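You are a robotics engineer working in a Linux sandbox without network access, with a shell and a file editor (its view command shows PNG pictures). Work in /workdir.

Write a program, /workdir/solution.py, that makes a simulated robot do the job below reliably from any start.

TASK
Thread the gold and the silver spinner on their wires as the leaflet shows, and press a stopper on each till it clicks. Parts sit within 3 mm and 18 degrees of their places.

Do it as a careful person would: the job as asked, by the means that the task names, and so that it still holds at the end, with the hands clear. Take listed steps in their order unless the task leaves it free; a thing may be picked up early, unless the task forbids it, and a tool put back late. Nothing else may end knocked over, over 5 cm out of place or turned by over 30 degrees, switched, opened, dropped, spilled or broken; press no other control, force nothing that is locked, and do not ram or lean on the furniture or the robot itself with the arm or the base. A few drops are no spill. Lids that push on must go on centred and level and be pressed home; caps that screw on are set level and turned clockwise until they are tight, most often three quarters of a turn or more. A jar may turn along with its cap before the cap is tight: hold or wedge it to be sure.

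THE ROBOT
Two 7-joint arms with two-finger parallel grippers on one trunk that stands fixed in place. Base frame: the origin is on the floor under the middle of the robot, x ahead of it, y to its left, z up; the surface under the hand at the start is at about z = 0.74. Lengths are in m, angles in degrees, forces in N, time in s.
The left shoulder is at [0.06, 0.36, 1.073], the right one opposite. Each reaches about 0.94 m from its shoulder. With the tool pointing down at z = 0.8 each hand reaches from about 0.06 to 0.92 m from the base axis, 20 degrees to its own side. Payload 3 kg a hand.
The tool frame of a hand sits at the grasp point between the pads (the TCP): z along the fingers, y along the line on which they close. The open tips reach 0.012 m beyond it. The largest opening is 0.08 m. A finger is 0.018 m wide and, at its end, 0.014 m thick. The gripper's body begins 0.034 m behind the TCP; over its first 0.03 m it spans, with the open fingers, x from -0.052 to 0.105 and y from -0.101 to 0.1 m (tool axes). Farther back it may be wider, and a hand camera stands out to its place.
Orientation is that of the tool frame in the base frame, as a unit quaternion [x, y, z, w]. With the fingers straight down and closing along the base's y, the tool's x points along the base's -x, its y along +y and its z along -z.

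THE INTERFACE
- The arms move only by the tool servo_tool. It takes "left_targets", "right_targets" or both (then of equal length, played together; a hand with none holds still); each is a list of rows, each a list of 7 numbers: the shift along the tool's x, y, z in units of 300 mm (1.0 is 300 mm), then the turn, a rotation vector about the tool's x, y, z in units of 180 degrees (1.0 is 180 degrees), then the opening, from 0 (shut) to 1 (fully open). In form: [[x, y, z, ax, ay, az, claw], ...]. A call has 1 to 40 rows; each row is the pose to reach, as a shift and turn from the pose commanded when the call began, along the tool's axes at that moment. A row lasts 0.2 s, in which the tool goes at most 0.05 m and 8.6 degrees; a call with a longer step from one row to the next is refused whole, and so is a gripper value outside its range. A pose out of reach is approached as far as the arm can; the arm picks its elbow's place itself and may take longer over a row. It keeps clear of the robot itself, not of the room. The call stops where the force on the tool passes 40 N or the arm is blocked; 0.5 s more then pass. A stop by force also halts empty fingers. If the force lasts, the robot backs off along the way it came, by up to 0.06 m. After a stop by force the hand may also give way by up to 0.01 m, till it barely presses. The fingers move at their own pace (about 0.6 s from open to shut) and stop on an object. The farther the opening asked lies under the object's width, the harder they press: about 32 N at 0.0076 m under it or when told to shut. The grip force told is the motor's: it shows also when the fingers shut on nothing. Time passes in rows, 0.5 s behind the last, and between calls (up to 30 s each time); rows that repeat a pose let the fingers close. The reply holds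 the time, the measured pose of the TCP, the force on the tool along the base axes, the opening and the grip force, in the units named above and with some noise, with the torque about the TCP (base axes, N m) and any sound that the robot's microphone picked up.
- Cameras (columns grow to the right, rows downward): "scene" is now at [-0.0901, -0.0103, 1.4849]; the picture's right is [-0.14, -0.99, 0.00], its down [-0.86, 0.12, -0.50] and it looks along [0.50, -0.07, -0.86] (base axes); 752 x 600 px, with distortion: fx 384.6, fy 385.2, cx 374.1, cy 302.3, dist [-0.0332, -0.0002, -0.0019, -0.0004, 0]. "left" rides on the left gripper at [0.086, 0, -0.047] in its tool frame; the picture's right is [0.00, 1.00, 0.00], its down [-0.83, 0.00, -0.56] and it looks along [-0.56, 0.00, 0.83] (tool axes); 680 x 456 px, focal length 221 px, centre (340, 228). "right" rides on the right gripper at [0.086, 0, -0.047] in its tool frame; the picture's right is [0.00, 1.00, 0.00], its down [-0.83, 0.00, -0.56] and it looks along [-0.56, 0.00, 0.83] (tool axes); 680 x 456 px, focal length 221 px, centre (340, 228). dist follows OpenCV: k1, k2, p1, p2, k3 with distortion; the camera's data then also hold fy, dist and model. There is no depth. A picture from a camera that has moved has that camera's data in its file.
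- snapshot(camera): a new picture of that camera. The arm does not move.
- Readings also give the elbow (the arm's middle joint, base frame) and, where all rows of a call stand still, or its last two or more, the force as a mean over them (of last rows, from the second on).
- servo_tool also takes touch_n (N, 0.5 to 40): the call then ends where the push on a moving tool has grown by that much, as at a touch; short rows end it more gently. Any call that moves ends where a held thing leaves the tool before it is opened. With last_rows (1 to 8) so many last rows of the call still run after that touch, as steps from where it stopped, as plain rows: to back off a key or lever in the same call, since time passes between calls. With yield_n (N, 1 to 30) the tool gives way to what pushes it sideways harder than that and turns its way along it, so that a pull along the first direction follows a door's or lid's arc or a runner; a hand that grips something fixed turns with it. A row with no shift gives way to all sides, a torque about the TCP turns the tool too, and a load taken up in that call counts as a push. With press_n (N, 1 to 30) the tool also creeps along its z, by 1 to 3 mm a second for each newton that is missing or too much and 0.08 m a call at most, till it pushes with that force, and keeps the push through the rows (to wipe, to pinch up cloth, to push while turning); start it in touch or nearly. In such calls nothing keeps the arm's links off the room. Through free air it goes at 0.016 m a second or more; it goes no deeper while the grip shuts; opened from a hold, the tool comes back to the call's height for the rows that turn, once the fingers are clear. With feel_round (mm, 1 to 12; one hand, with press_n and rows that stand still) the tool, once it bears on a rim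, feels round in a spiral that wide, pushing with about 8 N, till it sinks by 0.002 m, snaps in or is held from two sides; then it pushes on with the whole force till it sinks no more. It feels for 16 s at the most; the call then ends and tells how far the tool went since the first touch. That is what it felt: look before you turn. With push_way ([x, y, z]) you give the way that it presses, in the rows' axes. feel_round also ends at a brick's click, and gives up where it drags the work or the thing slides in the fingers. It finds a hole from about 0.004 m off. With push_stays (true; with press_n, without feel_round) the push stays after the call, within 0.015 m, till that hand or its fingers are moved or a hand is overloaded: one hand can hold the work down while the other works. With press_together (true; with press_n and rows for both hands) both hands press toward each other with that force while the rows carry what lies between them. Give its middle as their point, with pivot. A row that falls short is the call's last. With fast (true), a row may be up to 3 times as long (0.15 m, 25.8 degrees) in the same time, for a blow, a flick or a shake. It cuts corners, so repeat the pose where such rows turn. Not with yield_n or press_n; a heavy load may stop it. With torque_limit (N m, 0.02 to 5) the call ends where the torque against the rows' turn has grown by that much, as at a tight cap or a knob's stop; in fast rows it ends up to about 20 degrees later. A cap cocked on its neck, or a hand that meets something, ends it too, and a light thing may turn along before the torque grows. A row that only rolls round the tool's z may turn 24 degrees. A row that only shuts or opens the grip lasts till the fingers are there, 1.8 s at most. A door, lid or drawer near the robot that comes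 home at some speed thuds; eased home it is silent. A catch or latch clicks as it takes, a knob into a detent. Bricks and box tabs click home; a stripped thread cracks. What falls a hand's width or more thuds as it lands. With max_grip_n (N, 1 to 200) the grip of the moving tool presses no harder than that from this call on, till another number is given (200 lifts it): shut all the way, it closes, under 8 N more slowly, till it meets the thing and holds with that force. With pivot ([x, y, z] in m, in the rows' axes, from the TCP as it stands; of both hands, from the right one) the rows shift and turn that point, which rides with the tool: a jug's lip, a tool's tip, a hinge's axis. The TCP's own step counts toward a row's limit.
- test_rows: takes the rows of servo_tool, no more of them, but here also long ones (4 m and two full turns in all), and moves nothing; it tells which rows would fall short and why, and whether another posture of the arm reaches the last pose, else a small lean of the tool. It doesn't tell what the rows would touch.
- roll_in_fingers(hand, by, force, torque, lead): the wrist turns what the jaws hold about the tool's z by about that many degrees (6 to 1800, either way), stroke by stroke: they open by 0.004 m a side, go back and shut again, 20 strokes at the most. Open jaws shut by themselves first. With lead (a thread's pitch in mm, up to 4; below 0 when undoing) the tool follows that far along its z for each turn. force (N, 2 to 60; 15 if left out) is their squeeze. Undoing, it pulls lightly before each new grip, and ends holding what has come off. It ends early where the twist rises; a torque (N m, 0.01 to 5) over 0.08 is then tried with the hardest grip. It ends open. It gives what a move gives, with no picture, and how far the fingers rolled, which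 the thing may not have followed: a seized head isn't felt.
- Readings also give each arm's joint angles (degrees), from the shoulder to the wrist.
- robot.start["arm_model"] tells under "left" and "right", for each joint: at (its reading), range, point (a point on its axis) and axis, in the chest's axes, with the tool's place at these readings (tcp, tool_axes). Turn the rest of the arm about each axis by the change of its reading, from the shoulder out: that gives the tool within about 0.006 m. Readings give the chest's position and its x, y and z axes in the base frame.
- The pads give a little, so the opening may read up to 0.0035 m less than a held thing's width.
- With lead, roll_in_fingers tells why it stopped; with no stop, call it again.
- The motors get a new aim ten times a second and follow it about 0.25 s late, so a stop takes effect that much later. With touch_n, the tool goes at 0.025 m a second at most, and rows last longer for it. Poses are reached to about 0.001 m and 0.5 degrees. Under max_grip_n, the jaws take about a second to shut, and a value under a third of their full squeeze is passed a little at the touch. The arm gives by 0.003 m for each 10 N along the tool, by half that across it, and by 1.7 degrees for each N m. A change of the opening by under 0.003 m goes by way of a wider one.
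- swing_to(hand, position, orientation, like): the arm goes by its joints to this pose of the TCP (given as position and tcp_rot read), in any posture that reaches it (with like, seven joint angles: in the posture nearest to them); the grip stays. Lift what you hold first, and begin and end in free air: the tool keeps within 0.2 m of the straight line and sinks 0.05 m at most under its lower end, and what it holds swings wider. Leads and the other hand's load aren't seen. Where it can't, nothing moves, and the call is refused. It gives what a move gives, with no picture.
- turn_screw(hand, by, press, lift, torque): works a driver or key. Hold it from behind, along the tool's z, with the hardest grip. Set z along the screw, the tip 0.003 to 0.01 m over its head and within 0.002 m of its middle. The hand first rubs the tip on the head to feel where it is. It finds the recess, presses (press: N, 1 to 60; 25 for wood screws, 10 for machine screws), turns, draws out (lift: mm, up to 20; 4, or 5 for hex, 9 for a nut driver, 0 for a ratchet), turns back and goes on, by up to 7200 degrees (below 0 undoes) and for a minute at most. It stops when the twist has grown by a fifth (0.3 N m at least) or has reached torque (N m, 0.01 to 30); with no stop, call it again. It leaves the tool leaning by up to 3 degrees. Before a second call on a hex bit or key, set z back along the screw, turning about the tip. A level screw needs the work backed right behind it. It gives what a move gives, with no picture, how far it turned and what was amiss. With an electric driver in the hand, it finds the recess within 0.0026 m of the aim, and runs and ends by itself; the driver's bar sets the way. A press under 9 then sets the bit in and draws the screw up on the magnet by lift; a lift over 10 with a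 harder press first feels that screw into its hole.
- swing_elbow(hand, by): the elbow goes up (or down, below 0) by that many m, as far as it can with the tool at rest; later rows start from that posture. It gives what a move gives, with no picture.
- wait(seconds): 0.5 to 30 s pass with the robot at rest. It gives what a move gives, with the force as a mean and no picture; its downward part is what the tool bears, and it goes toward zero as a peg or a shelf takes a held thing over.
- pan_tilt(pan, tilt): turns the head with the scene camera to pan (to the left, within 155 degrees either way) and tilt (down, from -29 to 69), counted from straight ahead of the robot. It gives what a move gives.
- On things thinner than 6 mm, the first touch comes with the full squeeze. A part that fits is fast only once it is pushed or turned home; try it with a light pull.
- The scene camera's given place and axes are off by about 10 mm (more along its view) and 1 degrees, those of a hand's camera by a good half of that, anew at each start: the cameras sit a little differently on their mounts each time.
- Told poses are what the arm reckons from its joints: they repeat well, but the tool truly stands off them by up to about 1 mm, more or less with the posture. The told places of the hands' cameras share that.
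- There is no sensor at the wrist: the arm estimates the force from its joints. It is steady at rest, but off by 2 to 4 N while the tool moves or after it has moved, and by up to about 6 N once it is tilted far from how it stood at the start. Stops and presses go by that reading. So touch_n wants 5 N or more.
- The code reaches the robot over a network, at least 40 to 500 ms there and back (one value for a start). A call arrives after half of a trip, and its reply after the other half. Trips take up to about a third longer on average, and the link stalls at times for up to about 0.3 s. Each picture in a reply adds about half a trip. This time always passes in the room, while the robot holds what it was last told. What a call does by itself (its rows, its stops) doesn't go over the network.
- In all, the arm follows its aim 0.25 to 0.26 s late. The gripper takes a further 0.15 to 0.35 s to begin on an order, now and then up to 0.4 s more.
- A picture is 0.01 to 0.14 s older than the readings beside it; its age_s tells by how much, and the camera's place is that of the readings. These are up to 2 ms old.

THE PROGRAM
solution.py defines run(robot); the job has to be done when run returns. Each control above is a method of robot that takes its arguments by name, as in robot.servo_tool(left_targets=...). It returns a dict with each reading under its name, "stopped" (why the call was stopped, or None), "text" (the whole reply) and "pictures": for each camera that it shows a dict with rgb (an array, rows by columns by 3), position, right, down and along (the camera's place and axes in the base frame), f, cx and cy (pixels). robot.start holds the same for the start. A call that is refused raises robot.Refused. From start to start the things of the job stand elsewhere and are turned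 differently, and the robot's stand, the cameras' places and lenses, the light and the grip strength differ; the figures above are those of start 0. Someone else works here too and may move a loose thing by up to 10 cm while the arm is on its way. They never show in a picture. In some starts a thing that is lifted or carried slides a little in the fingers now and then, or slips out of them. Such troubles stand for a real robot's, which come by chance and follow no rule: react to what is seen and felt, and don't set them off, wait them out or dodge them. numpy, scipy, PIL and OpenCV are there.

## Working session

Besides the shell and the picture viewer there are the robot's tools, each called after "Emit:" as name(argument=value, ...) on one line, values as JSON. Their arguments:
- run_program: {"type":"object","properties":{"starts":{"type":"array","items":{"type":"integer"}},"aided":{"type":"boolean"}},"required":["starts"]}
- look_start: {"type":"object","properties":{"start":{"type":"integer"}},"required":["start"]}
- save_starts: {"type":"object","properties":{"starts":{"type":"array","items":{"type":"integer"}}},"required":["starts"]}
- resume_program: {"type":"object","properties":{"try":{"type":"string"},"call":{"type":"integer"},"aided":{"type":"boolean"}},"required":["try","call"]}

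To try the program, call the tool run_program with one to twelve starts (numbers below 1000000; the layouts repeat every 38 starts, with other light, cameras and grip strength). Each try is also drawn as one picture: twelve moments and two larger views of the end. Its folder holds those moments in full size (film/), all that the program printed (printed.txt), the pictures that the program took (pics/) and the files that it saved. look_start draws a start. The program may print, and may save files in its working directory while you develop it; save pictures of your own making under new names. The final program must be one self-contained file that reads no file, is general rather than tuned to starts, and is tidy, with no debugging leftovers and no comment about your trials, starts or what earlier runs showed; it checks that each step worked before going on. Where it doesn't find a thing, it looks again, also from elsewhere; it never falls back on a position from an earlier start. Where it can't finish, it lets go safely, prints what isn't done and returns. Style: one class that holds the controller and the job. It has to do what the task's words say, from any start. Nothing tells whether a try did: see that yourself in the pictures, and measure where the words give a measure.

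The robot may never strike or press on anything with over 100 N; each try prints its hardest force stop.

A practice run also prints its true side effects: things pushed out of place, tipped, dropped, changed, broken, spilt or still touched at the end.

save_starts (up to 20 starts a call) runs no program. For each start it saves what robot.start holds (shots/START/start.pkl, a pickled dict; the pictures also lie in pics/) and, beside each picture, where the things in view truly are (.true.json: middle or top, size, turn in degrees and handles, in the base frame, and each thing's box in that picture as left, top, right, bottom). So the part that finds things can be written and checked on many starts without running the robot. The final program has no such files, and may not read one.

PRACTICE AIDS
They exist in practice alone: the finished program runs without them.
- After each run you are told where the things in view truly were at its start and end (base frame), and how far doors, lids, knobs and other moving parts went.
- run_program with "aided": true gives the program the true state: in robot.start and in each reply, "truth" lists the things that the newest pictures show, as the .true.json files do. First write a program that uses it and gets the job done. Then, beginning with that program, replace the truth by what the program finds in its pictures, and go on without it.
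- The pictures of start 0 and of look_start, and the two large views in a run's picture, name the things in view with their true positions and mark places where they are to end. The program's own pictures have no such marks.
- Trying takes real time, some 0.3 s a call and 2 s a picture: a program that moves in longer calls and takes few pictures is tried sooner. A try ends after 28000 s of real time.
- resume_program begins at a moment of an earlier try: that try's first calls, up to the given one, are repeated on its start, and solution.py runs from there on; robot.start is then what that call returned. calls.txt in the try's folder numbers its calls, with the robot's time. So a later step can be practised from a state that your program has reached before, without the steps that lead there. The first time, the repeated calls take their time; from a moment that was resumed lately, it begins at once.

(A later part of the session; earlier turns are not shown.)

```bash
cd /workdir && cat src/52_relief.py src/55_find.py
```

```text
# ---------------------------------------------------------------- the bench as a relief
# A relief holds, for each square millimetre of the floor plan, how many millimetres things rise over the table.

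RELIEF_ORIGIN, RELIEF_SIZE, WALL = np.array([0.0, -0.9]), (1300, 1800), 255
PIN, COLLAR = turned([(1.3, 0), (0, 0)]), turned([(4, 15), (0, 15)])


def cells(points):
    index = np.clip(np.rint((points[..., :2] - RELIEF_ORIGIN) / MM).astype(np.int32), 0, np.subtract(RELIEF_SIZE, 1))
    return index[..., 0], index[..., 1]


def heaped(relief, clouds):
    """The relief with clouds of points heaped on it."""
    relief = relief.copy()
    for points in clouds:
        np.maximum.at(relief, cells(points), np.uint8(np.clip(np.rint((points[..., 2] - TABLE) / MM), 0, WALL)))
    return relief


def clearances(relief, points):
    level = relief[cells(points)]
    return points[..., 2] - TABLE - np.where(level == WALL, 1.0, level * MM)


def headroom(relief, points):
    """How far the lowest of some points is over the relief."""
    return clearances(relief, points).min(-1)


def peg_tops(bench):
    return np.vstack([apply(board, PEGS * [mirror, 1, 1] * MM) for board, mirror in zip(bench.boards, (-1, 1))])


def ground_of(bench):
    """The relief of all that a part can lie on; beside and behind the table it is walled."""
    relief = np.full(RELIEF_SIZE, WALL, np.uint8)
    corners = apply(bench.table, [(-1.2, -0.6, 0), (0.4, -0.6, 0), (0.4, 0.6, 0), (-1.2, 0.6, 0)])
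    cv2.fillConvexPoly(relief, np.transpose(cells(corners)[::-1]).astype(np.int32), 0)
    sheet = block((-212, 0, 0), (212, 0, 320), 0.7) @ np.array([X, Y, LEAFLET_UP])
    return heaped(relief, [apply(bench.leaflet, sheet), apply(bench.jig, block((-100, -37.5, 25), (100, 37.5, 25), 0.7)),
                           apply(np.array(bench.boards), block((-100, -90, 9), (100, 90, 9), 0.7)),
                           COLLAR + peg_tops(bench)[:, None] * [1, 1, 0] + TABLE * Z])


def obstacles(bench, clouds, wires=(0, 1)):
    """Reliefs of the bench with its pegs, wires and further clouds, widened by each of the hand's margins."""
    tops = peg_tops(bench)[:, None]
    posts = tops[tops[:, 0, 2] > TABLE + 50 * MM] + turned([(3.5, -14), (0, -14)])
    chucks = [apply(on_wire(bench.jig, wire, CHUCK_TOP), turned([(9.5, 0), (0, 0)])) for wire in (0, 1)]
    tips = [apply(on_wire(bench.jig, wire, WIRE_TIP), PIN) for wire in wires]
    relief = heaped(bench.ground, [PIN + tops, posts, *chucks, *tips, *clouds])
    return {margin: cv2.dilate(relief, cv2.getStructuringElement(cv2.MORPH_ELLIPSE, (2 * margin + 1,) * 2))
            for margin in (1, 3, 6, 14)}


# ---------------------------------------------------------------- finding the parts
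# A sighting holds a part's sort and pose, and a rating of how well the views bear it out.

def cloud_of(sighting):
    return apply(sighting.pose, np.vstack([sighting.sort.core, sighting.sort.leaf]))


def middle_of(sighting):
    return apply(sighting.pose, sighting.sort.middle)


def find_spots(views, bench):
    """Places where most views agree that something small lies, the most striking first."""
    xs, ys = spaced(-0.39, 0.39, 2 * MM), spaced(-0.59, 0.59, 2 * MM)
    points = apply(bench.table, grid(xs, ys, [0])).reshape(len(xs), len(ys), 3)
    points[..., 2] = TABLE + (bench.ground[cells(points)] + 7.0) * MM
    layers = []
    for view in views:
        colours = colours_at(view, points)
        colours[np.linalg.norm(points - place_of(view.camera), axis=-1) > 0.55] = np.nan
        nearest = ndimage.distance_transform_edt(np.isnan(colours[..., 0]), return_distances=False, return_indices=True)
        usual = cv2.medianBlur(np.uint8(np.nan_to_num(colours[tuple(nearest)])), 25)
        layers.append(np.linalg.norm(tint(colours) - tint(usual), axis=-1))
    count = np.isfinite(layers).sum(0)
    agreed = np.take_along_axis(np.sort(layers, axis=0), count[None] * 2 // 5, axis=0)[0]
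    contrast = cv2.GaussianBlur(np.nan_to_num(agreed) * (count > 1), (0, 0), 1.7)
    strokes = [cv2.line(np.zeros((33, 33), np.uint8), 16 - end, 16 + end, 1)
               for end in np.rint(16 * spun(np.arange(0, 180, 7.5))[:, :2, 0]).astype(int)]
    contrast -= np.max([cv2.morphologyEx(contrast, cv2.MORPH_OPEN, stroke) for stroke in strokes], axis=0)
    along, behind, _ = np.moveaxis(apply(inverse(bench.leaflet), points), -1, 0)
    in_reach = np.min([length(points - shoulder(hand)) for hand in SIDE], axis=0) < 1.0
    possible = in_reach & ((behind < -4 * MM) | (np.abs(along) > 216 * MM))
    peaks = (contrast == cv2.dilate(contrast, np.ones((7, 7)))) & (contrast > 0.05) & possible
    return points[peaks][np.argsort(-contrast[peaks])[:60]]


def nearest_windows(views, centre, radius, count):
    """Windows on a place from the closest views that show it."""
    showing = [view for view in views if pixel_index(view, project(view, centre)[0])[2]]
    showing.sort(key=lambda view: np.linalg.norm(place_of(view.camera) - centre))
    return windows(showing[:count], centre, radius)


def tints_at(points, centre, radius, views):
    """The tints of points, with their lightness counted from that of a circle round them."""
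    return np.nanmedian([tint(colours_at(view, points)) - np.nanmedian(tint(colours_at(view, centre + circle(radius, 16)))[:, 0]) * X
                         for view in views], axis=0)


def off_colour(sort, tints, on_bench=True):
    """The squared distance of tints from a sort's, in units of their usual spread; lightness tells on the bench alone."""
    spread = ([0.15 if on_bench else np.inf, 0.1, 0.14] + 0.15 * np.abs(sort.colour)) * (1 + sort.gleam * np.array([1.5, 0, 0.3]))
    return np.nan_to_num(np.sum(((tints - sort.colour) / spread) ** 2, axis=-1), nan=50)


def bore_evidence(sort, frames, views):
    """How dark the bore shows where a batch of poses puts it; below zero if it ought to show and doesn't."""
    total = np.zeros(len(frames))
    for view, end in itertools.product(views, sort.mouths):
        hole, lip = (tint(colours_at(view, apply(frames, circle(radius * MM, 8) + end * (sort.half - depth * MM) * Z)))[..., 0]
                     for radius, depth in ((0.8, 0.7), (3.3, 0.2)))
        facing = end * np.sum(frames[:, :3, 2] * unit(place_of(view.camera) - place_of(frames)), axis=1)
        total += np.clip(2.5 * facing - 0.6, 0, 1) * np.nan_to_num(np.tanh(np.percentile(lip, 35, axis=1) - hole.mean(1)) - 0.15)
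    return total


def bore_turned(sort, frame, views, within=90):
    """A bead's pose, leant by up to so many degrees to where its bore shows best, and the evidence for that."""
    leans = grid(*[spaced(-within, within, within / 15)] * 2, [0])
    frames = frame @ pose(turn=rotation(leans[length(leans) <= within] * DEG))
    evidence = bore_evidence(sort, frames, views)
    return frames[evidence.argmax()], evidence.max()


def rest_poses(sort, tilt, places, ground, step=15):
    """Poses in which a part lies at a tilt with its middle over these places."""
    turns = spun(np.arange(0, 360, step if tilt % 180 else 360)) @ rotation(tilt * DEG * Y)
    frames = (pose(places[:, None], turns) @ pose(-sort.middle)).reshape(-1, 4, 4)
    lifts = TABLE + ground[cells(apply(frames, sort.middle))] * MM - apply(frames, sort.outside)[..., 2].min(1)
    return shifted(frames, np.outer(lifts, Z))


def on_peg(frame, bench):
    return length((peg_tops(bench) - place_of(frame))[:, :2]).min() < 5 * MM


def rated(sort, frame, views, on_bench=True):
    colour = np.nanmedian(tints_at(apply(frame, sort.inside), apply(frame, sort.middle), sort.extent + 8 * MM, views), axis=0)
    rating = score(sort.shape, frame[None], views)[0] - 0.02 * off_colour(sort, colour, on_bench)
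    return Record(sort=sort, pose=frame, rating=rating)


def hovering(sort, frame, ground):
    """How far a pose has a part over the ground; below zero, how far it has it sunk."""
    outside = apply(frame, sort.outside)
    sunk = TABLE + ground[cells(outside)].min() * MM - outside[:, 2].min()
    return -sunk if sunk > 0 else max(headroom(ground, outside) - MM, 0)


def sight(sort, spot, views, bench, spread):
    """The best sighting of a resting part within spread of a spot."""
    closest = min(views, key=lambda view: project(view, spot)[1])
    pixel, ray = project(closest, spot)[1] / closest.f, spot - place_of(closest.camera)
    step = sort.extent / 6 + MM
    places = spot + grid(*[spaced(-spread, spread, step)] * 2, [0])
    options = []
    for tilt in sort.tilts:
        slack = np.array([4 * MM, 4 * MM, *((3 * MM, 0.3, 0.3) if len(sort.leaf) else (0.6 * MM, 0, 0)), 0.2])
        frame, outline_score = fit(sort.shape, rest_poses(sort, tilt, places, bench.ground), views, slack,
                                   reach=max(0.6 * step / pixel, 1.5), keep=40)
        for _ in range(2):
            if abs(lift := hovering(sort, frame, bench.ground)) > 0.5 * MM and len(sort.leaf):
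                frame, outline_score = fit(sort.shape, shifted(frame, -lift * ray / ray[2]), views,
                                           slack * [1, 1, 0, 1, 1, 1], reach=2)
        doubt = 0.02 * max(abs(hovering(sort, frame, bench.ground)) / MM - 2, 0)
        bore = bore_evidence(sort, frame[None], views)[0] / len(views)
        options.append((outline_score - doubt + bore / 2 + 0.04 * (tilt == sort.tilts[0]), frame, doubt))
    _, frame, doubt = max(options, key=lambda option: option[0])
    if sort.family == "bead" and not on_peg(frame, bench):
        rolled, _ = bore_turned(sort, frame, views)
        frame = rolled if angle_between(rolled[:3, 2], Z) > 18 * DEG else frame
    sighting = rated(sort, frame, views)
    return altered(sighting, rating=sighting.rating - doubt)


def in_doubt(sighting, views, bench):
    """Whether it takes a look from another side to tell which way a resting part's bore runs."""
    sort, tilted = sighting.sort, sighting.pose[2, 2] < 0.95
    bore_tells = (sort.family == "bead" and not on_peg(sighting.pose, bench)) or (sort.family == "stopper" and tilted)
    return (tilted and len(views) < 4) or (bore_tells and bore_evidence(sort, sighting.pose[None], views)[0] < 0.35)


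def sight_on_wire(step, wire, jig, views):
    """The best sighting of a step's part on its wire, from a little under its seat to well over it."""
    sort = STEPS[step][wire]
    heights, spins = grid(seat_height(step) + spaced(-3, 15, 1.5) * MM, np.arange(0, 360, 5 if len(sort.leaf) else 360)).T
    near = windows(views, place_of(on_wire(jig, wire, heights.mean())), 2 * sort.extent + 20 * MM)
    slack = [0.3 * MM, 0.3 * MM, 2 * MM, 0.02, 0.02, 0.1]
    droop = pose(turn=rotation(DROOP * (step == BLADE_STEP) * Y))
    frame, _ = fit(sort.shape, on_wire(jig, wire, heights, spins) @ droop, near, slack, reach=2)
    return rated(sort, frame, near, on_bench=False)


def sight_in_hand(held, view, slide, pitch):
    """Fits a sighting in the tool frame to a view, given how far it may have slid and turned (in degrees)."""
    sort, ray = held.sort, unit((place_of(held.pose) - place_of(inverse(view.tool) @ view.camera)) * [1, 0, 1])
    axes = pose(place_of(held.pose), np.column_stack([ray, Y, np.cross(ray, Y)]))
    own = inverse(axes) @ held.pose
    near = windows([altered(view, camera=inverse(view.tool @ axes) @ view.camera)], apply(own, sort.middle),
                   sort.extent + 15 * MM)
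    slides, pitches = grid(spaced(-slide, slide, MM), spaced(-pitch, pitch, 10)).T
    guesses = pose(np.outer(slides, Z), rotation(np.outer(pitches, Y) * DEG)) @ own
    frame, rating = fit(sort.detail, guesses, near, [0, 0.3 * MM, 0.2 * MM, 0.01, 0.004 * pitch, 0.01], reach=1.5)
    frame = axes @ frame
    return altered(held, pose=shifted(frame, -frame[1, 3] * Y), rating=rating)


def overlap(one, other):
    """Whether two sightings claim the same room."""
    first, second = (apply(sighting.pose, sighting.sort.inside) for sighting in (one, other))
    return np.linalg.norm(first[:, None, :2] - second[:, :2], axis=-1).min() < 2 * MM or (
        np.linalg.norm((place_of(one.pose) - place_of(other.pose))[:2]) < 7 * MM)


def find_parts(sorts, views, bench, refuted, known=()):
    """The known sightings and more, for as many of the sorts as show; refuted sightings count against their like."""
    def merit(sighting):
        return sighting.rating - 0.1 * sum(old.sort is sighting.sort and overlap(old, sighting) for old in refuted)

    def choose(least):
        wanted, found = list(sorts), list(known)
        for sighting in sorted(candidates, key=lambda sighting: -merit(sighting) - 8 * sighting.sort.extent):
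            places = [k for k, sort in enumerate(wanted) if sort is sighting.sort]
            if places and merit(sighting) > least and not any(overlap(sighting, other) for other in found):
                del wanted[places[0]]
                found.append(sighting)
        return found, {sort.name: sort for sort in wanted}.values()

    sheet = apply(bench.leaflet, grid([-212, 212], [0], [30, 322]) @ np.array([X, Y, LEAFLET_UP]) * MM)
    views = [altered(view, hidden=view.hidden | covered(view, sheet)) for view in views]
    candidates = []
    for spot in find_spots(views, bench):
        sure, open_sorts = choose(0.5)
        if open_sorts and all(length((cloud_of(sighting) - spot)[:, :2]).min() > 3 * MM for sighting in sure):
            near = nearest_windows(views, spot, 45 * MM, 4)
            tints = tints_at(spot + grid(*[spaced(-6, 6, 3)] * 2, [0, 6]) * MM, spot, 25 * MM, near)
            candidates += [sight(sort, spot, near, bench, 4 * MM + 0.65 * sort.extent)
                           for sort in open_sorts if off_colour(sort, tints).min() < 6]
    return choose(0.22)[0]
```

```bash
cd /workdir && cat src/60_plan.py
```

```text
# ---------------------------------------------------------------- planning grips
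# A grip is the tool's pose in a part's frame. Costs have no unit: about 1 is a slight drawback.

UNFIT = 25.0
FEEL = 7 * MM  # how far the fingertips feel down for the ground under a leaf
GAPS = {7 * MM: 0.0, 3 * MM: 1.5}
FINGER = np.vstack([grid([-9, 9], [0, 20], [12]) * MM, sparse(block((-9, 0, -34), (9, 20, 12), 2.6))])
UPPER_HAND = sparse(np.vstack([
    block((-22, -102, -125), (22, 102, -34), 10), block((-52, -18, -85), (-28, 18, -45), 10),
    block((70, -13, -87), (110, 13, -43), 10), block((25, -13, -95), (70, 13, -65), 10),
    block((-25, -100, -170), (25, 0, -130), 13), drum(47, -300, -100, 13)]))
FOREARM = sparse(np.vstack([block((-52, -125, -160), (52, 55, 0), 21), drum(52, -125, 55, 21)[:, [0, 2, 1]]]))


def fingers(inner, outer):
    """Points on the room that the fingers take up between two openings."""
    x, y, z = FINGER.T
    y = inner / 2 + y / (20 * MM) * ((outer - inner) / 2 + np.interp(z, [-34 * MM, 12 * MM], [28 * MM, 14 * MM]))
    return np.column_stack([x, y, z, x, -y, z]).reshape(-1, 3)


def wrist_of(hand, tools):
    """Frames in the wrist, with y along its hinge and z along the forearm, for the posture with the elbow up."""
    along = tools[..., :3, 2]
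    flange = place_of(tools) - 0.207 * along - shoulder(hand)
    wrist = 0.9 * flange
    for _ in range(3):
        reach, level = np.clip(length(wrist), 0.15, 0.719)[..., None], unit(np.cross(wrist, Z))
        dip = 12 * DEG + np.arccos((reach ** 2 + 0.393 ** 2 - 0.327 ** 2) / (2 * 0.393 * reach))
        forearm = np.cos(dip) * unit(wrist) + np.sin(dip) * np.cross(unit(wrist), level)
        straight = np.interp(dot(along, forearm), [0.6, 0.85], [0, 0.5])[..., None]
        offset = unit(np.cross(np.cross(along, forearm) + straight * level, along))
        wrist = flange - 0.088 * offset
    hinge = np.cross(along, offset)
    return pose(shoulder(hand) + wrist, np.stack([np.cross(hinge, forearm), hinge, forearm], -1))


def excess(value, easy, hard):
    """A cost that is 0 up to an easy value and 4 at a hard one."""
    return 4 * np.maximum((value - easy) / (hard - easy), 0) ** 2


def strain(hand, tools):
    """The cost of the postures that tool poses take."""
    wrists = wrist_of(hand, tools)
    out, hinge = place_of(wrists) - shoulder(hand), wrists[..., :3, 1]
    roll = np.arctan2(dot(hinge, tools[..., :3, 0]), dot(hinge, tools[..., :3, 1])) / DEG
    twist = np.abs((roll - 45 * SIDE[hand]) % 360 - 180)
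    return (excess(length(out), 0.5, 1.1) + excess(length(out), 0.695, 0.717) + excess(length(out), 0.35, 0.27)
            + excess(twist, 45, 400) + excess(twist, 125, 152)
            + excess(angle_between(hinge, np.cross(out, Z)), 70 * DEG, 125 * DEG)
            + excess(angle_between(wrists[..., :3, 2], tools[..., :3, 2]), 35 * DEG, -25 * DEG)
            + excess(-SIDE[hand] * np.arctan2(out[..., 1], out[..., 0]), 40 * DEG, 65 * DEG))


def crowding(hand, tools, jaws, reliefs, count=None):
    """The cost of how near the hand comes to things, or a lower bound on it from so many points of each piece."""
    tips, upper = apply(tools, jaws[:count]), apply(tools, UPPER_HAND[:count])
    return (excess(headroom(reliefs[1], tips), 1.6 * MM, 0.4 * MM)
            + np.minimum(excess(headroom(reliefs[3], tips), 0.5 * MM, -MM), 3)
            + excess(headroom(reliefs[6], upper), 5 * MM, 2 * MM)
            + np.minimum(excess(headroom(reliefs[14], upper), 10 * MM, 0), 2)
            + excess(headroom(reliefs[14], apply(wrist_of(hand, tools), FOREARM[:count])), 20 * MM, 5 * MM))


def best_stance(hand, tools, costs, width, reliefs, limit=UNFIT):
    """The cheapest of some tool poses with the jaws about a part of that width, or None if all pass the limit."""
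    best = None
    for gap, gap_cost in GAPS.items():
        jaws, some = fingers(width - MM, width + 2 * gap), np.flatnonzero(costs + gap_cost < limit)
        if not len(some):
            break
        bounds = costs[some] + gap_cost + crowding(hand, tools[some], jaws, reliefs, 60)
        for bound, index in sorted(zip(bounds, some)):
            if bound >= limit:
                break
            cost = costs[index] + gap_cost + crowding(hand, tools[index], jaws, reliefs)
            if cost < limit:
                limit, best = cost, Record(cost=cost, index=index, tool=tools[index], opening=width + 2 * gap)
    return best


def bumps(hand, tools, opening, relief):
    """How many points of the hand, its load and the forearm come too near to the relief at these tool poses."""
    body = np.vstack([UPPER_HAND, block((-30, -15 - opening / 2 / MM, 0), (30, 15 + opening / 2 / MM, 40), 15)])
    return sum(np.count_nonzero(clearances(relief, points) < 15 * MM)
               for points in (apply(tools, body), apply(wrist_of(hand, tools), FOREARM)))


def plan_route(hand, start, goal, opening, relief):
    """Waypoints from one tool pose to another: straight up, across as high as need be, and straight down."""
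    routes = []
    for detour, level in itertools.product(([], [own_side(hand, *HOME)]), spaced(min(start[2, 3], goal[2, 3]), 1.1, 0.025)):
        first, last = (shifted(end, max(level - end[2, 3], 0) * Z) for end in (start, goal))
        stops = [first, *(pose(place_of(via), turn_of(end)) for via in detour for end in (first, last)), last]
        across = np.vstack([way(hand, one, other, 0.015) for one, other in itertools.pairwise(stops)])
        routes.append((bumps(hand, across, opening, relief), stops + [goal]))
        if routes[-1][0] == 0:
            break
    return min(routes, key=lambda route: route[0])[1]


def hold(poses, width, spins=(0,), waist=0.0, leaf=np.empty((0, 3)), rim=0.0):
    """A way to hold a part: the poses that it can be taken to have, its width between the pads, and the
    tool's possible spins about them. A hold on a leaf's rim tells how high that is over the ground."""
    return Record(poses=np.reshape(poses, (-1, 4, 4)), width=width, spins=spins, waist=waist, leaf=leaf, rim=rim)


def both_ways(most, step):
    return np.add.outer([0, 180], spaced(-most, most, step)).ravel()


def spun_round(frame):
    """A frame turned about its z in even steps, beginning with its y level."""
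    return frame @ pose(turn=spun(np.arctan2(frame[2, 1], frame[2, 0]) / DEG + np.arange(0, 360, 15)))


def true_hold(sighting):
    """The hold across the bore, which threading needs."""
    sort, frames = sighting.sort, spun_round(sighting.pose)
    if sort.family == "blade":
        return hold(sighting.pose, 2 * sort.radius, both_ways(40, 10), leaf=sort.leaf)
    if sort.family == "bead":
        frames = np.vstack([frames, frames @ pose(turn=FINGERS_DOWN)])
    return hold(frames, 2 * sort.radius, waist=sort.waist)


def rough_holds(sighting):
    """Holds that are only good for laying a part elsewhere; their poses are about upright, whatever the part's is."""
    sort, frame = sighting.sort, true_hold(sighting).poses[0]
    middle = pose(apply(frame, sort.waist * Z), spun(np.arctan2(-frame[0, 1], frame[1, 1]) / DEG))
    if sort.family == "blade":
        return [hold(rolled, 2 * sort.radius + 2 * MM, both_ways(40, 10), leaf=apply(inverse(rolled) @ frame, sort.leaf))
                for rolled in middle @ pose(MM * Z, rotation(np.outer([0, -13, 13], DEG * X)))] + rim_holds(sighting, middle)
    if sort.family == "body" and abs(frame[2, 2]) < 0.7:
        return [hold(middle, 2 * sort.radius + 2 * MM, both_ways(40, 10))]
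    return [hold(spun_round(middle), 2 * min(sort.extent, sort.radius + 3 * MM))]


def rim_holds(blade, upright):
    """The holds across a blade's leaf and from end to end; for the latter the finger at the lower end is lower."""
    cloud, sides = cloud_of(blade), apply(blade.pose, LEAF_WAIST + np.outer([-0.5, 0.5], LEAF_WIDTH * Y))
    along = cloud @ upright[:3, 0]
    ends = cloud[[along.argmin(), along.argmax()]]
    holds = []
    for (one, other), spins in ((sides, both_ways(30, 10)), (ends, both_ways(15, 5))):
        low, span = min(one[2], other[2]), (other - one) * [1, 1, 0.25]
        level = unit(np.cross(span, Z))
        frame = pose([*(one + other)[:2] / 2, cloud[:, 2].min() / 2 + low / 2 + FEEL],
                     np.column_stack([level, unit(span), np.cross(level, unit(span))]))
        holds.append(hold(frame, length(span), spins, rim=max(low - cloud[:, 2].min(), 0.7 * MM)))
    return holds


def pinches(leaf, grip):
    x, y, z = apply(inverse(grip), leaf).T
    return np.any((np.abs(x) < 9.5 * MM) & (z < 12.5 * MM) & (np.abs(y) > 3.5 * MM))


def rim_costs(held, grips, xs):
    """For grips and places along the pads, the cost of the risk that a rim slips past the pads or under them."""
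    if not held.rim:
        return 0
    skew, slope = grips[:, 1, :1], grips[:, 2, :1]
    return (1 + 3 * MM / held.rim + excess(np.abs(xs) + np.abs(skew) * held.width / 2, 4 * MM, 7.5 * MM)
            + excess(xs * slope + 9 * MM * np.abs(slope), 0.4 * held.rim, held.rim))


def lean_of(tools):
    return angle_between(tools[..., :3, 2], -Z) / DEG


def plan_carry(holds, reliefs, goal, aversion, limit=5):
    """The best hand and grip to bring a part from among the reliefs to one of a goal's poses, or None.

    A goal has poses, their costs and its own reliefs; aversion(hand, tools) gives further costs.
    """
    offsets = grid(spaced(-6, 6, 1.5), [0], spaced(3, 9, 1))
    offset_costs = (offsets[:, 0] / 4) ** 2 + ((offsets[:, 2] - 4) / 3.5) ** 2
    best = None
    for held, hand in itertools.product(holds, sorted(SIDE, key=lambda hand: -SIDE[hand] * holds[0].poses[0, 1, 3])):
        spin, pitch = grid(held.spins, spaced(-100, 100, 10)).T
        grips = pose(held.waist * Z, attitude(spin, pitch))
        grip_costs = np.add.outer(6 * np.sin(spin * DEG) ** 2, offset_costs) + rim_costs(held, grips, offsets[:, 0] * MM)
        picks, places = held.poses @ grips[:, None], goal.poses @ grips[:, None]
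        pick_costs = (strain(hand, picks) + aversion(hand, picks) + excess(lean_of(picks), 42, 55)
                      + excess(np.abs(picks[..., 2, 1]), 0, 0.4))
        place_costs = strain(hand, places) + aversion(hand, places) + excess(lean_of(places), 0, 110) + goal.costs
        bounds = grip_costs[..., None] + (pick_costs + place_costs.min(1)[:, None])[:, None]
        options = np.argwhere(bounds < limit)
        tools = picks[options[:, 0], options[:, 2]] @ pose(-offsets[options[:, 1]] * MM)
        jaws = fingers(held.width - MM, held.width + 2 * min(GAPS))
        bounds = bounds[tuple(options.T)] + crowding(hand, tools, jaws, reliefs, 20)
        for n in np.argsort(bounds):
            g, k, p = options[n]
            grip, spare = grips[g] @ pose(-offsets[k] * MM), limit - grip_costs[g, k]
            if bounds[n] >= 0.9 * limit:
                break
            if pinches(held.leaf, grip):
                continue
            pick = best_stance(hand, tools[[n]], pick_costs[g, [p]], held.width, reliefs, spare - place_costs[g].min())
            place = pick and best_stance(hand, goal.poses @ grip, place_costs[g], held.width, goal.reliefs,
                                         spare - pick.cost)
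            if place:
                limit = grip_costs[g, k] + pick.cost + place.cost
                best = Record(hand=hand, grip=grip, width=held.width, rim=held.rim, pick=pick, place=place, cost=limit)
    return best if best or limit == UNFIT else plan_carry(holds, reliefs, goal, aversion, UNFIT)


def wire_goal(jig, wire, step, reliefs):
    """Where a part may be let go on its wire. A blade had best point outward at once."""
    sort, seat = STEPS[step][wire], seat_height(step)
    lowest = max(seat + 1.5 * MM, WIRE_TIP - 26 * MM)
    heights = [seat] if sort.family == "stopper" else np.arange(lowest, WIRE_TIP - sort.half, 4 * MM)[:4]
    height, spin = grid(heights, np.arange(-165, 181, 15)).T
    costs = (height - height[0]) / (12 * MM) + (sort.family == "blade") * (spin != 0) * (5 + np.abs(spin) / 60)
    return Record(poses=on_wire(jig, wire, height, spin), costs=costs, reliefs=reliefs, heights=height, spins=spin)


def table_goal(bench, reliefs, near, height, tilt):
    """Poses at that height and tilt over a free patch of the table, in easy reach and not far from a place."""
    room = cv2.distanceTransform(np.uint8(reliefs[1] == 0), cv2.DIST_L2, 5) * MM
    spots = grid(spaced(max(0.42, bench.table[0, 3] - 0.3), 0.68, 0.01), spaced(-0.35, 0.25, 0.01), [TABLE + height])
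    spot = spots[np.argmax(np.minimum(room[cells(spots)], 0.08) - 0.05 * length(spots - near))]
    return Record(poses=pose(spot, spun(np.arange(0, 360, 15)) @ rotation(tilt * DEG * Y)), costs=0, reliefs=reliefs)
```

```bash
cd /workdir && sed -n 1,270p src/90_job.py
```

```text
# ---------------------------------------------------------------- the job

class SpinnerJob:
    """Drives the robot through the job. A step that doesn't work raises RuntimeError and is tried anew."""

    def __init__(self, robot):
        self.robot, self.reading = robot, robot.start
        self.mounts, self.gains = {}, dict.fromkeys(SIDE, 1.0)
        for self.hand in ("right", "left"):
            self.mounts[self.hand] = inverse(self.tool()) @ told_camera(robot.start["pictures"][self.hand])
        self.opening = 0.08
        self.bench = None
        self.surveys = 0
        self.loose = []  # sightings of the parts that lie on the bench
        self.held = None  # the sighting, in the tool frame, of the part in the fingers
        self.stacks = ([], [])  # sightings, in the jig's frame, of the parts on each wire
        self.lost = {}  # by the name of its sort, the place where a part went missing
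        self.refuted = []  # sightings that a closer look didn't bear out
        self.unreached = []  # hands and the tool poses that they didn't get to

    # ------------------------------------------------------------ the controller

    def read(self, name):
        return np.array(self.reading[f"{self.hand}_{name}"])

    def tool(self):
        return pose(self.read("position"), Rotation.from_quat(self.read("tcp_rot")).as_matrix())

    def heard(self, sound):
        return sound in self.reading.get("heard", "")

    def is_at(self, goal, distance, degrees):
        error = inverse(goal) @ self.tool()
        return length(place_of(error)) < distance and length(rotation_vector(turn_of(error))) < degrees * DEG

    def play(self, poses, **options):
        """Goes through tool poses; tells whether nothing stopped the hand."""
        rows = rows_for(self.tool(), np.array(poses), self.opening)
        self.reading = self.robot.servo_tool(**{f"{self.hand}_targets": rows}, **options)
        if self.held and self.read("gripper_width") < 3 * MM:
            name, self.held = self.held.sort.name, None
            self.lost[name] = place_of(self.tool())
            raise RuntimeError(f"the {name} is not in the fingers")
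        return not self.reading["stopped"]

    def move(self, goal, step=0.045, **options):
        """Goes straight to a tool pose and comes to rest. A tiny turn is left out, as it would only shake the tool."""
        if self.is_at(goal, np.inf, 0.8):
            goal = pose(place_of(goal), turn_of(self.tool()))
        for _ in range(3):
            poses = way(self.hand, self.tool(), goal, step)
            if len(poses) <= 20:
                return self.play([*poses, goal, goal], **options)
            if not self.play(poses[:20], **options):
                break
        return False

    def shift(self, vector, step=0.01, **options):
        return self.move(shifted(self.tool(), vector), step, **options)

    def settle(self, goal):
        """Takes out what is left of the error in the tool's place."""
        for _ in range(3):
            if not self.is_at(goal, 0.45 * MM, np.inf):
                self.shift(place_of(goal) - place_of(self.tool()), 2 * MM)

    def reach(self, goal, step=0.045, **options):
        """Goes straight to a tool pose and makes sure that the hand got there."""
        if not (self.move(goal, step, **options) and self.is_at(goal, 5 * MM, 3)):
            self.unreached.append((self.hand, goal))
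            raise RuntimeError(f"the {self.hand} hand didn't arrive ({self.reading['stopped'] or 'it fell short'})")

    def travel(self, goal):
        """Goes to a tool pose over whatever is in the way."""
        for stop in plan_route(self.hand, self.tool(), goal, self.opening, self.reliefs()[14])[:-1]:
            if not (self.is_at(stop, 3 * MM, 1) or np.allclose(stop, goal) or self.move(stop)):
                raise RuntimeError(f"the {self.hand} hand was stopped on its way ({self.reading['stopped']})")
        self.reach(goal)

    def set_jaws(self, opening, **options):
        self.opening = opening
        self.play([self.tool()] * 3, **options)

    def let_go(self, opening):
        self.held = None
        self.set_jaws(opening)
        self.shift(30 * MM * Z)

    def withdraw(self, station=PARK):
        """Rises and goes by the joints to a station, which also keeps the elbow from drifting toward the wall."""
        self.shift(max(1.0 - self.tool()[2, 3], 0) * Z, 0.045)
        goal = own_side(self.hand, *station)
        self.reading = self.robot.swing_to(hand=self.hand, position=place_of(goal).tolist(), like=EASY_POSTURE,
                                           orientation=Rotation.from_matrix(turn_of(goal)).as_quat().tolist())

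    def use(self, hand):
        if hand != self.hand:
            self.withdraw()
            self.hand = hand

    def look(self):
        picture = self.robot.snapshot(camera=self.hand)["pictures"][self.hand]
        return self.view_of(picture, self.tool())

    def view_of(self, picture, tool):
        rgb = np.uint8(np.minimum(picture["rgb"] * self.gains[self.hand], 255))
        return make_view({**picture, "rgb": rgb}, tool, self.mounts[self.hand], self.read("gripper_width"))

    def aversion(self, hand, tools):
        """The cost of changing hands, of turning the tool, and of poses like those that weren't reached."""
        def turn_from(tool):
            return np.arccos(np.clip((np.sum(turn_of(tools) * turn_of(tool), axis=(-1, -2)) - 1) / 2, -1, 1)) / DEG

        costs = np.minimum(turn_from(self.tool()) / 100, 0.4) if hand == self.hand else 0.8
        for its_hand, tool in self.unreached:
            near = (its_hand == hand) & (length((place_of(tools) - place_of(tool))[..., :2]) < 0.03)
            costs = costs + near * excess(turn_from(tool), 20, 10)
        return costs

    def can_reach(self, goal):
        """Asks the robot whether the hand gets to a tool pose from above."""
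        above = shifted(goal, max(0.95 - goal[2, 3], 0) * Z)
        rows = rows_for(self.tool(), np.array([*way(self.hand, self.tool(), above)[::-3][::-1], goal]), 0.04)
        if "fall short" in self.robot.test_rows(**{f"{self.hand}_targets": rows})["text"]:
            self.unreached.append((self.hand, goal))
            return False
        return True

    def choose_stance(self, tools, costs, width, reliefs):
        """The best of some tool poses that the robot says it can reach."""
        for _ in range(8):
            stance = best_stance(self.hand, tools, costs + strain(self.hand, tools) + self.aversion(self.hand, tools),
                                 width, reliefs)
            if not stance:
                break
            if self.can_reach(stance.tool):
                return stance
        raise RuntimeError(f"there is no room for the {self.hand} hand")

    def look_at(self, place, height, earlier=(), side=X, leeway=180):
        """A view of a place with the tool that high over it: from within some degrees of a side, but unlike the earlier ones."""
        yaw, pitch, retreat = grid(np.arange(0, 360, 15), [-25, 0, 25], [0, 0.03, 0.07, 0.12]).T
        homeward = unit(place_of(own_side(self.hand, *HOME)) - place)
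        tools = pose(place + height * Z + np.outer(retreat, homeward), attitude(yaw, pitch))
        sides = unit(tools[:, :3, 0] * [1, 1, 0])
        costs = np.abs(pitch) / 15 + retreat / 0.02 + excess(angle_between(sides, side) / DEG, leeway, leeway + 100)
        costs += sum(excess(dot(sides, unit(view.tool[:3, 0] * [1, 1, 0])), -0.3, 0.7) for view in earlier)
        self.opening = 0.05
        self.travel(self.choose_stance(tools, costs, 0.036, self.reliefs()).tool)
        return self.look()

    # ------------------------------------------------------------ knowing the bench

    def reliefs(self, without=None, wires=(0, 1)):
        clouds = [cloud_of(part) for part in self.loose if part is not without]
        clouds += [apply(self.bench.jig, cloud_of(part)) for part in sum(self.stacks, []) if part is not without]
        return obstacles(self.bench, clouds, wires)

    def survey(self):
        """Looks the bench over with both hands, each time from somewhat other places, and finds what lies on it."""
        sway = np.sin(self.surveys * np.array([2.1, 4.0, 0, 1.3, 2.6])) * [0.02, 0.05, 0, 25, 8]
        self.surveys += 1
        views = []
        for hand in sorted(SIDE, key=lambda hand: (hand == self.hand) == (self.bench is None)):
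            self.use(hand)
            self.opening = 0.08
            shots = []
            for station in SURVEY:
                (self.pass_by if self.bench else self.move)(own_side(hand, *(station + sway)))
                shots.append((self.robot.snapshot(camera=hand)["pictures"][hand], self.tool()))
            if not self.bench:
                self.mounts[hand] = true_mount([self.view_of(*shot) for shot in shots], self.opening)
                self.gains[hand] *= table_white([self.view_of(*shot) for shot in shots])
            views += [self.view_of(*shot) for shot in shots]
        if not self.bench:
            self.find_bench(views)
        self.check_jig(views[-1])
        wanted = [sorts[wire] for wire in (0, 1) for sorts in STEPS[len(self.stacks[wire]):]]
        self.loose = find_parts(wanted, views, self.bench, self.refuted)

    def pass_by(self, station):
        """Goes as near to a place to look from as there is room for."""
        reliefs = self.reliefs()
        stations = way(self.hand, own_side(self.hand, *HOME), station, 0.02)
        stance = best_stance(self.hand, stations, np.linspace(1, 0, len(stations)), 0.066, reliefs)
        for stop in plan_route(self.hand, self.tool(), stance.tool, self.opening, reliefs[14]):
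            if not self.is_at(stop, 3 * MM, 1):
                self.move(stop)

    def find_bench(self, views):
        bench = find_fixtures([view for k, view in enumerate(views) if k % len(SURVEY) in (0, 3, 5)])
        for view in reversed(views):
            jig, quality = find_jig(altered(view, marks={}), self.jig_form())
            if bench and quality > 0.5:
                self.bench = bench
                return self.place_jig(jig)
        raise RuntimeError("the jig, the boards and the leaflet don't all show")

    def jig_form(self):
        return jig_shape([seat_height(len(stack) - 1) + 8 * MM if stack else 55 * MM for stack in self.stacks])

    def place_jig(self, jig):
        self.bench.jig = jig
        self.bench.ground = ground_of(self.bench)

    def check_jig(self, view):
        """Tells whether a view shows the jig elsewhere than it was, and takes note if so."""
        jig, quality = find_jig(view, self.jig_form())
        moved = quality > max(0.5, fit(self.jig_form(), self.bench.jig, [view], FLAT)[1] + 0.1)
        if moved:
            self.place_jig(jig)
        return moved

    def fit_jig(self, views):
        """Fits the jig's pose to close views; tells whether they show it where it was, and seeks it if not."""
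        jig, quality = fit(self.jig_form(), self.bench.jig, views, [3 * MM, 3 * MM, 0, 0, 0, 2 * DEG], reach=4)
        if quality > 0.4:
            self.bench.jig = jig
        elif not self.check_jig(views[-1]):
            self.seek_jig()
        return quality > 0.4

    def seek_jig(self):
        views = []
        for _ in range(4):
            views.append(self.look_at(place_of(self.bench.jig), 0.24, views))
            if self.check_jig(views[-1]) or fit(self.jig_form(), self.bench.jig, views[-1:], FLAT)[1] > 0.4:
                return
        raise RuntimeError("the jig doesn't show")

    def search_near(self, place, sort):
        """Looks for a part on the bench round a place."""
        views = []
        for _ in range(3):
            views.append(self.look_at(np.array([*place[:2], TABLE]), 0.16, views))
        self.loose = find_parts([sort], views, self.bench, self.refuted, self.loose)

    def locate(self, sort):
        """A sighting of a loose part of that sort. One that isn't known is sought where it was lost, then everywhere."""
        if sort.name in self.lost:
            self.search_near(self.lost.pop(sort.name), sort)
        for last in (False, False, True):
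            parts = [part for part in self.loose if part.sort is sort]
            if parts:
                return max(parts, key=lambda part: part.rating)
            if not last:
                self.survey()
        raise LookupError(f"the {sort.name} isn't to be seen")

    def forget(self, part):
        self.loose = [other for other in self.loose if other is not part]

    # ------------------------------------------------------------ picking up

    def plan(self, part, holds, goal):
        """A way to carry a part to a goal that the robot says it can go, or None."""
        for _ in range(8):
            plan = plan_carry(holds, self.reliefs(without=part), goal, self.aversion)
            if not plan:
                break
            self.use(plan.hand)
            if self.can_reach(plan.pick.tool) and self.can_reach(plan.place.tool):
                return plan
        return None

    def goal_on(self, wire):
        return wire_goal(self.bench.jig, wire, len(self.stacks[wire]), self.reliefs(wires=[1 - wire]))

    def choose_plan(self, part, wire):
        """The plan for a part: straight to its wire or, if it lies awkwardly, first to a free patch of the table."""
```

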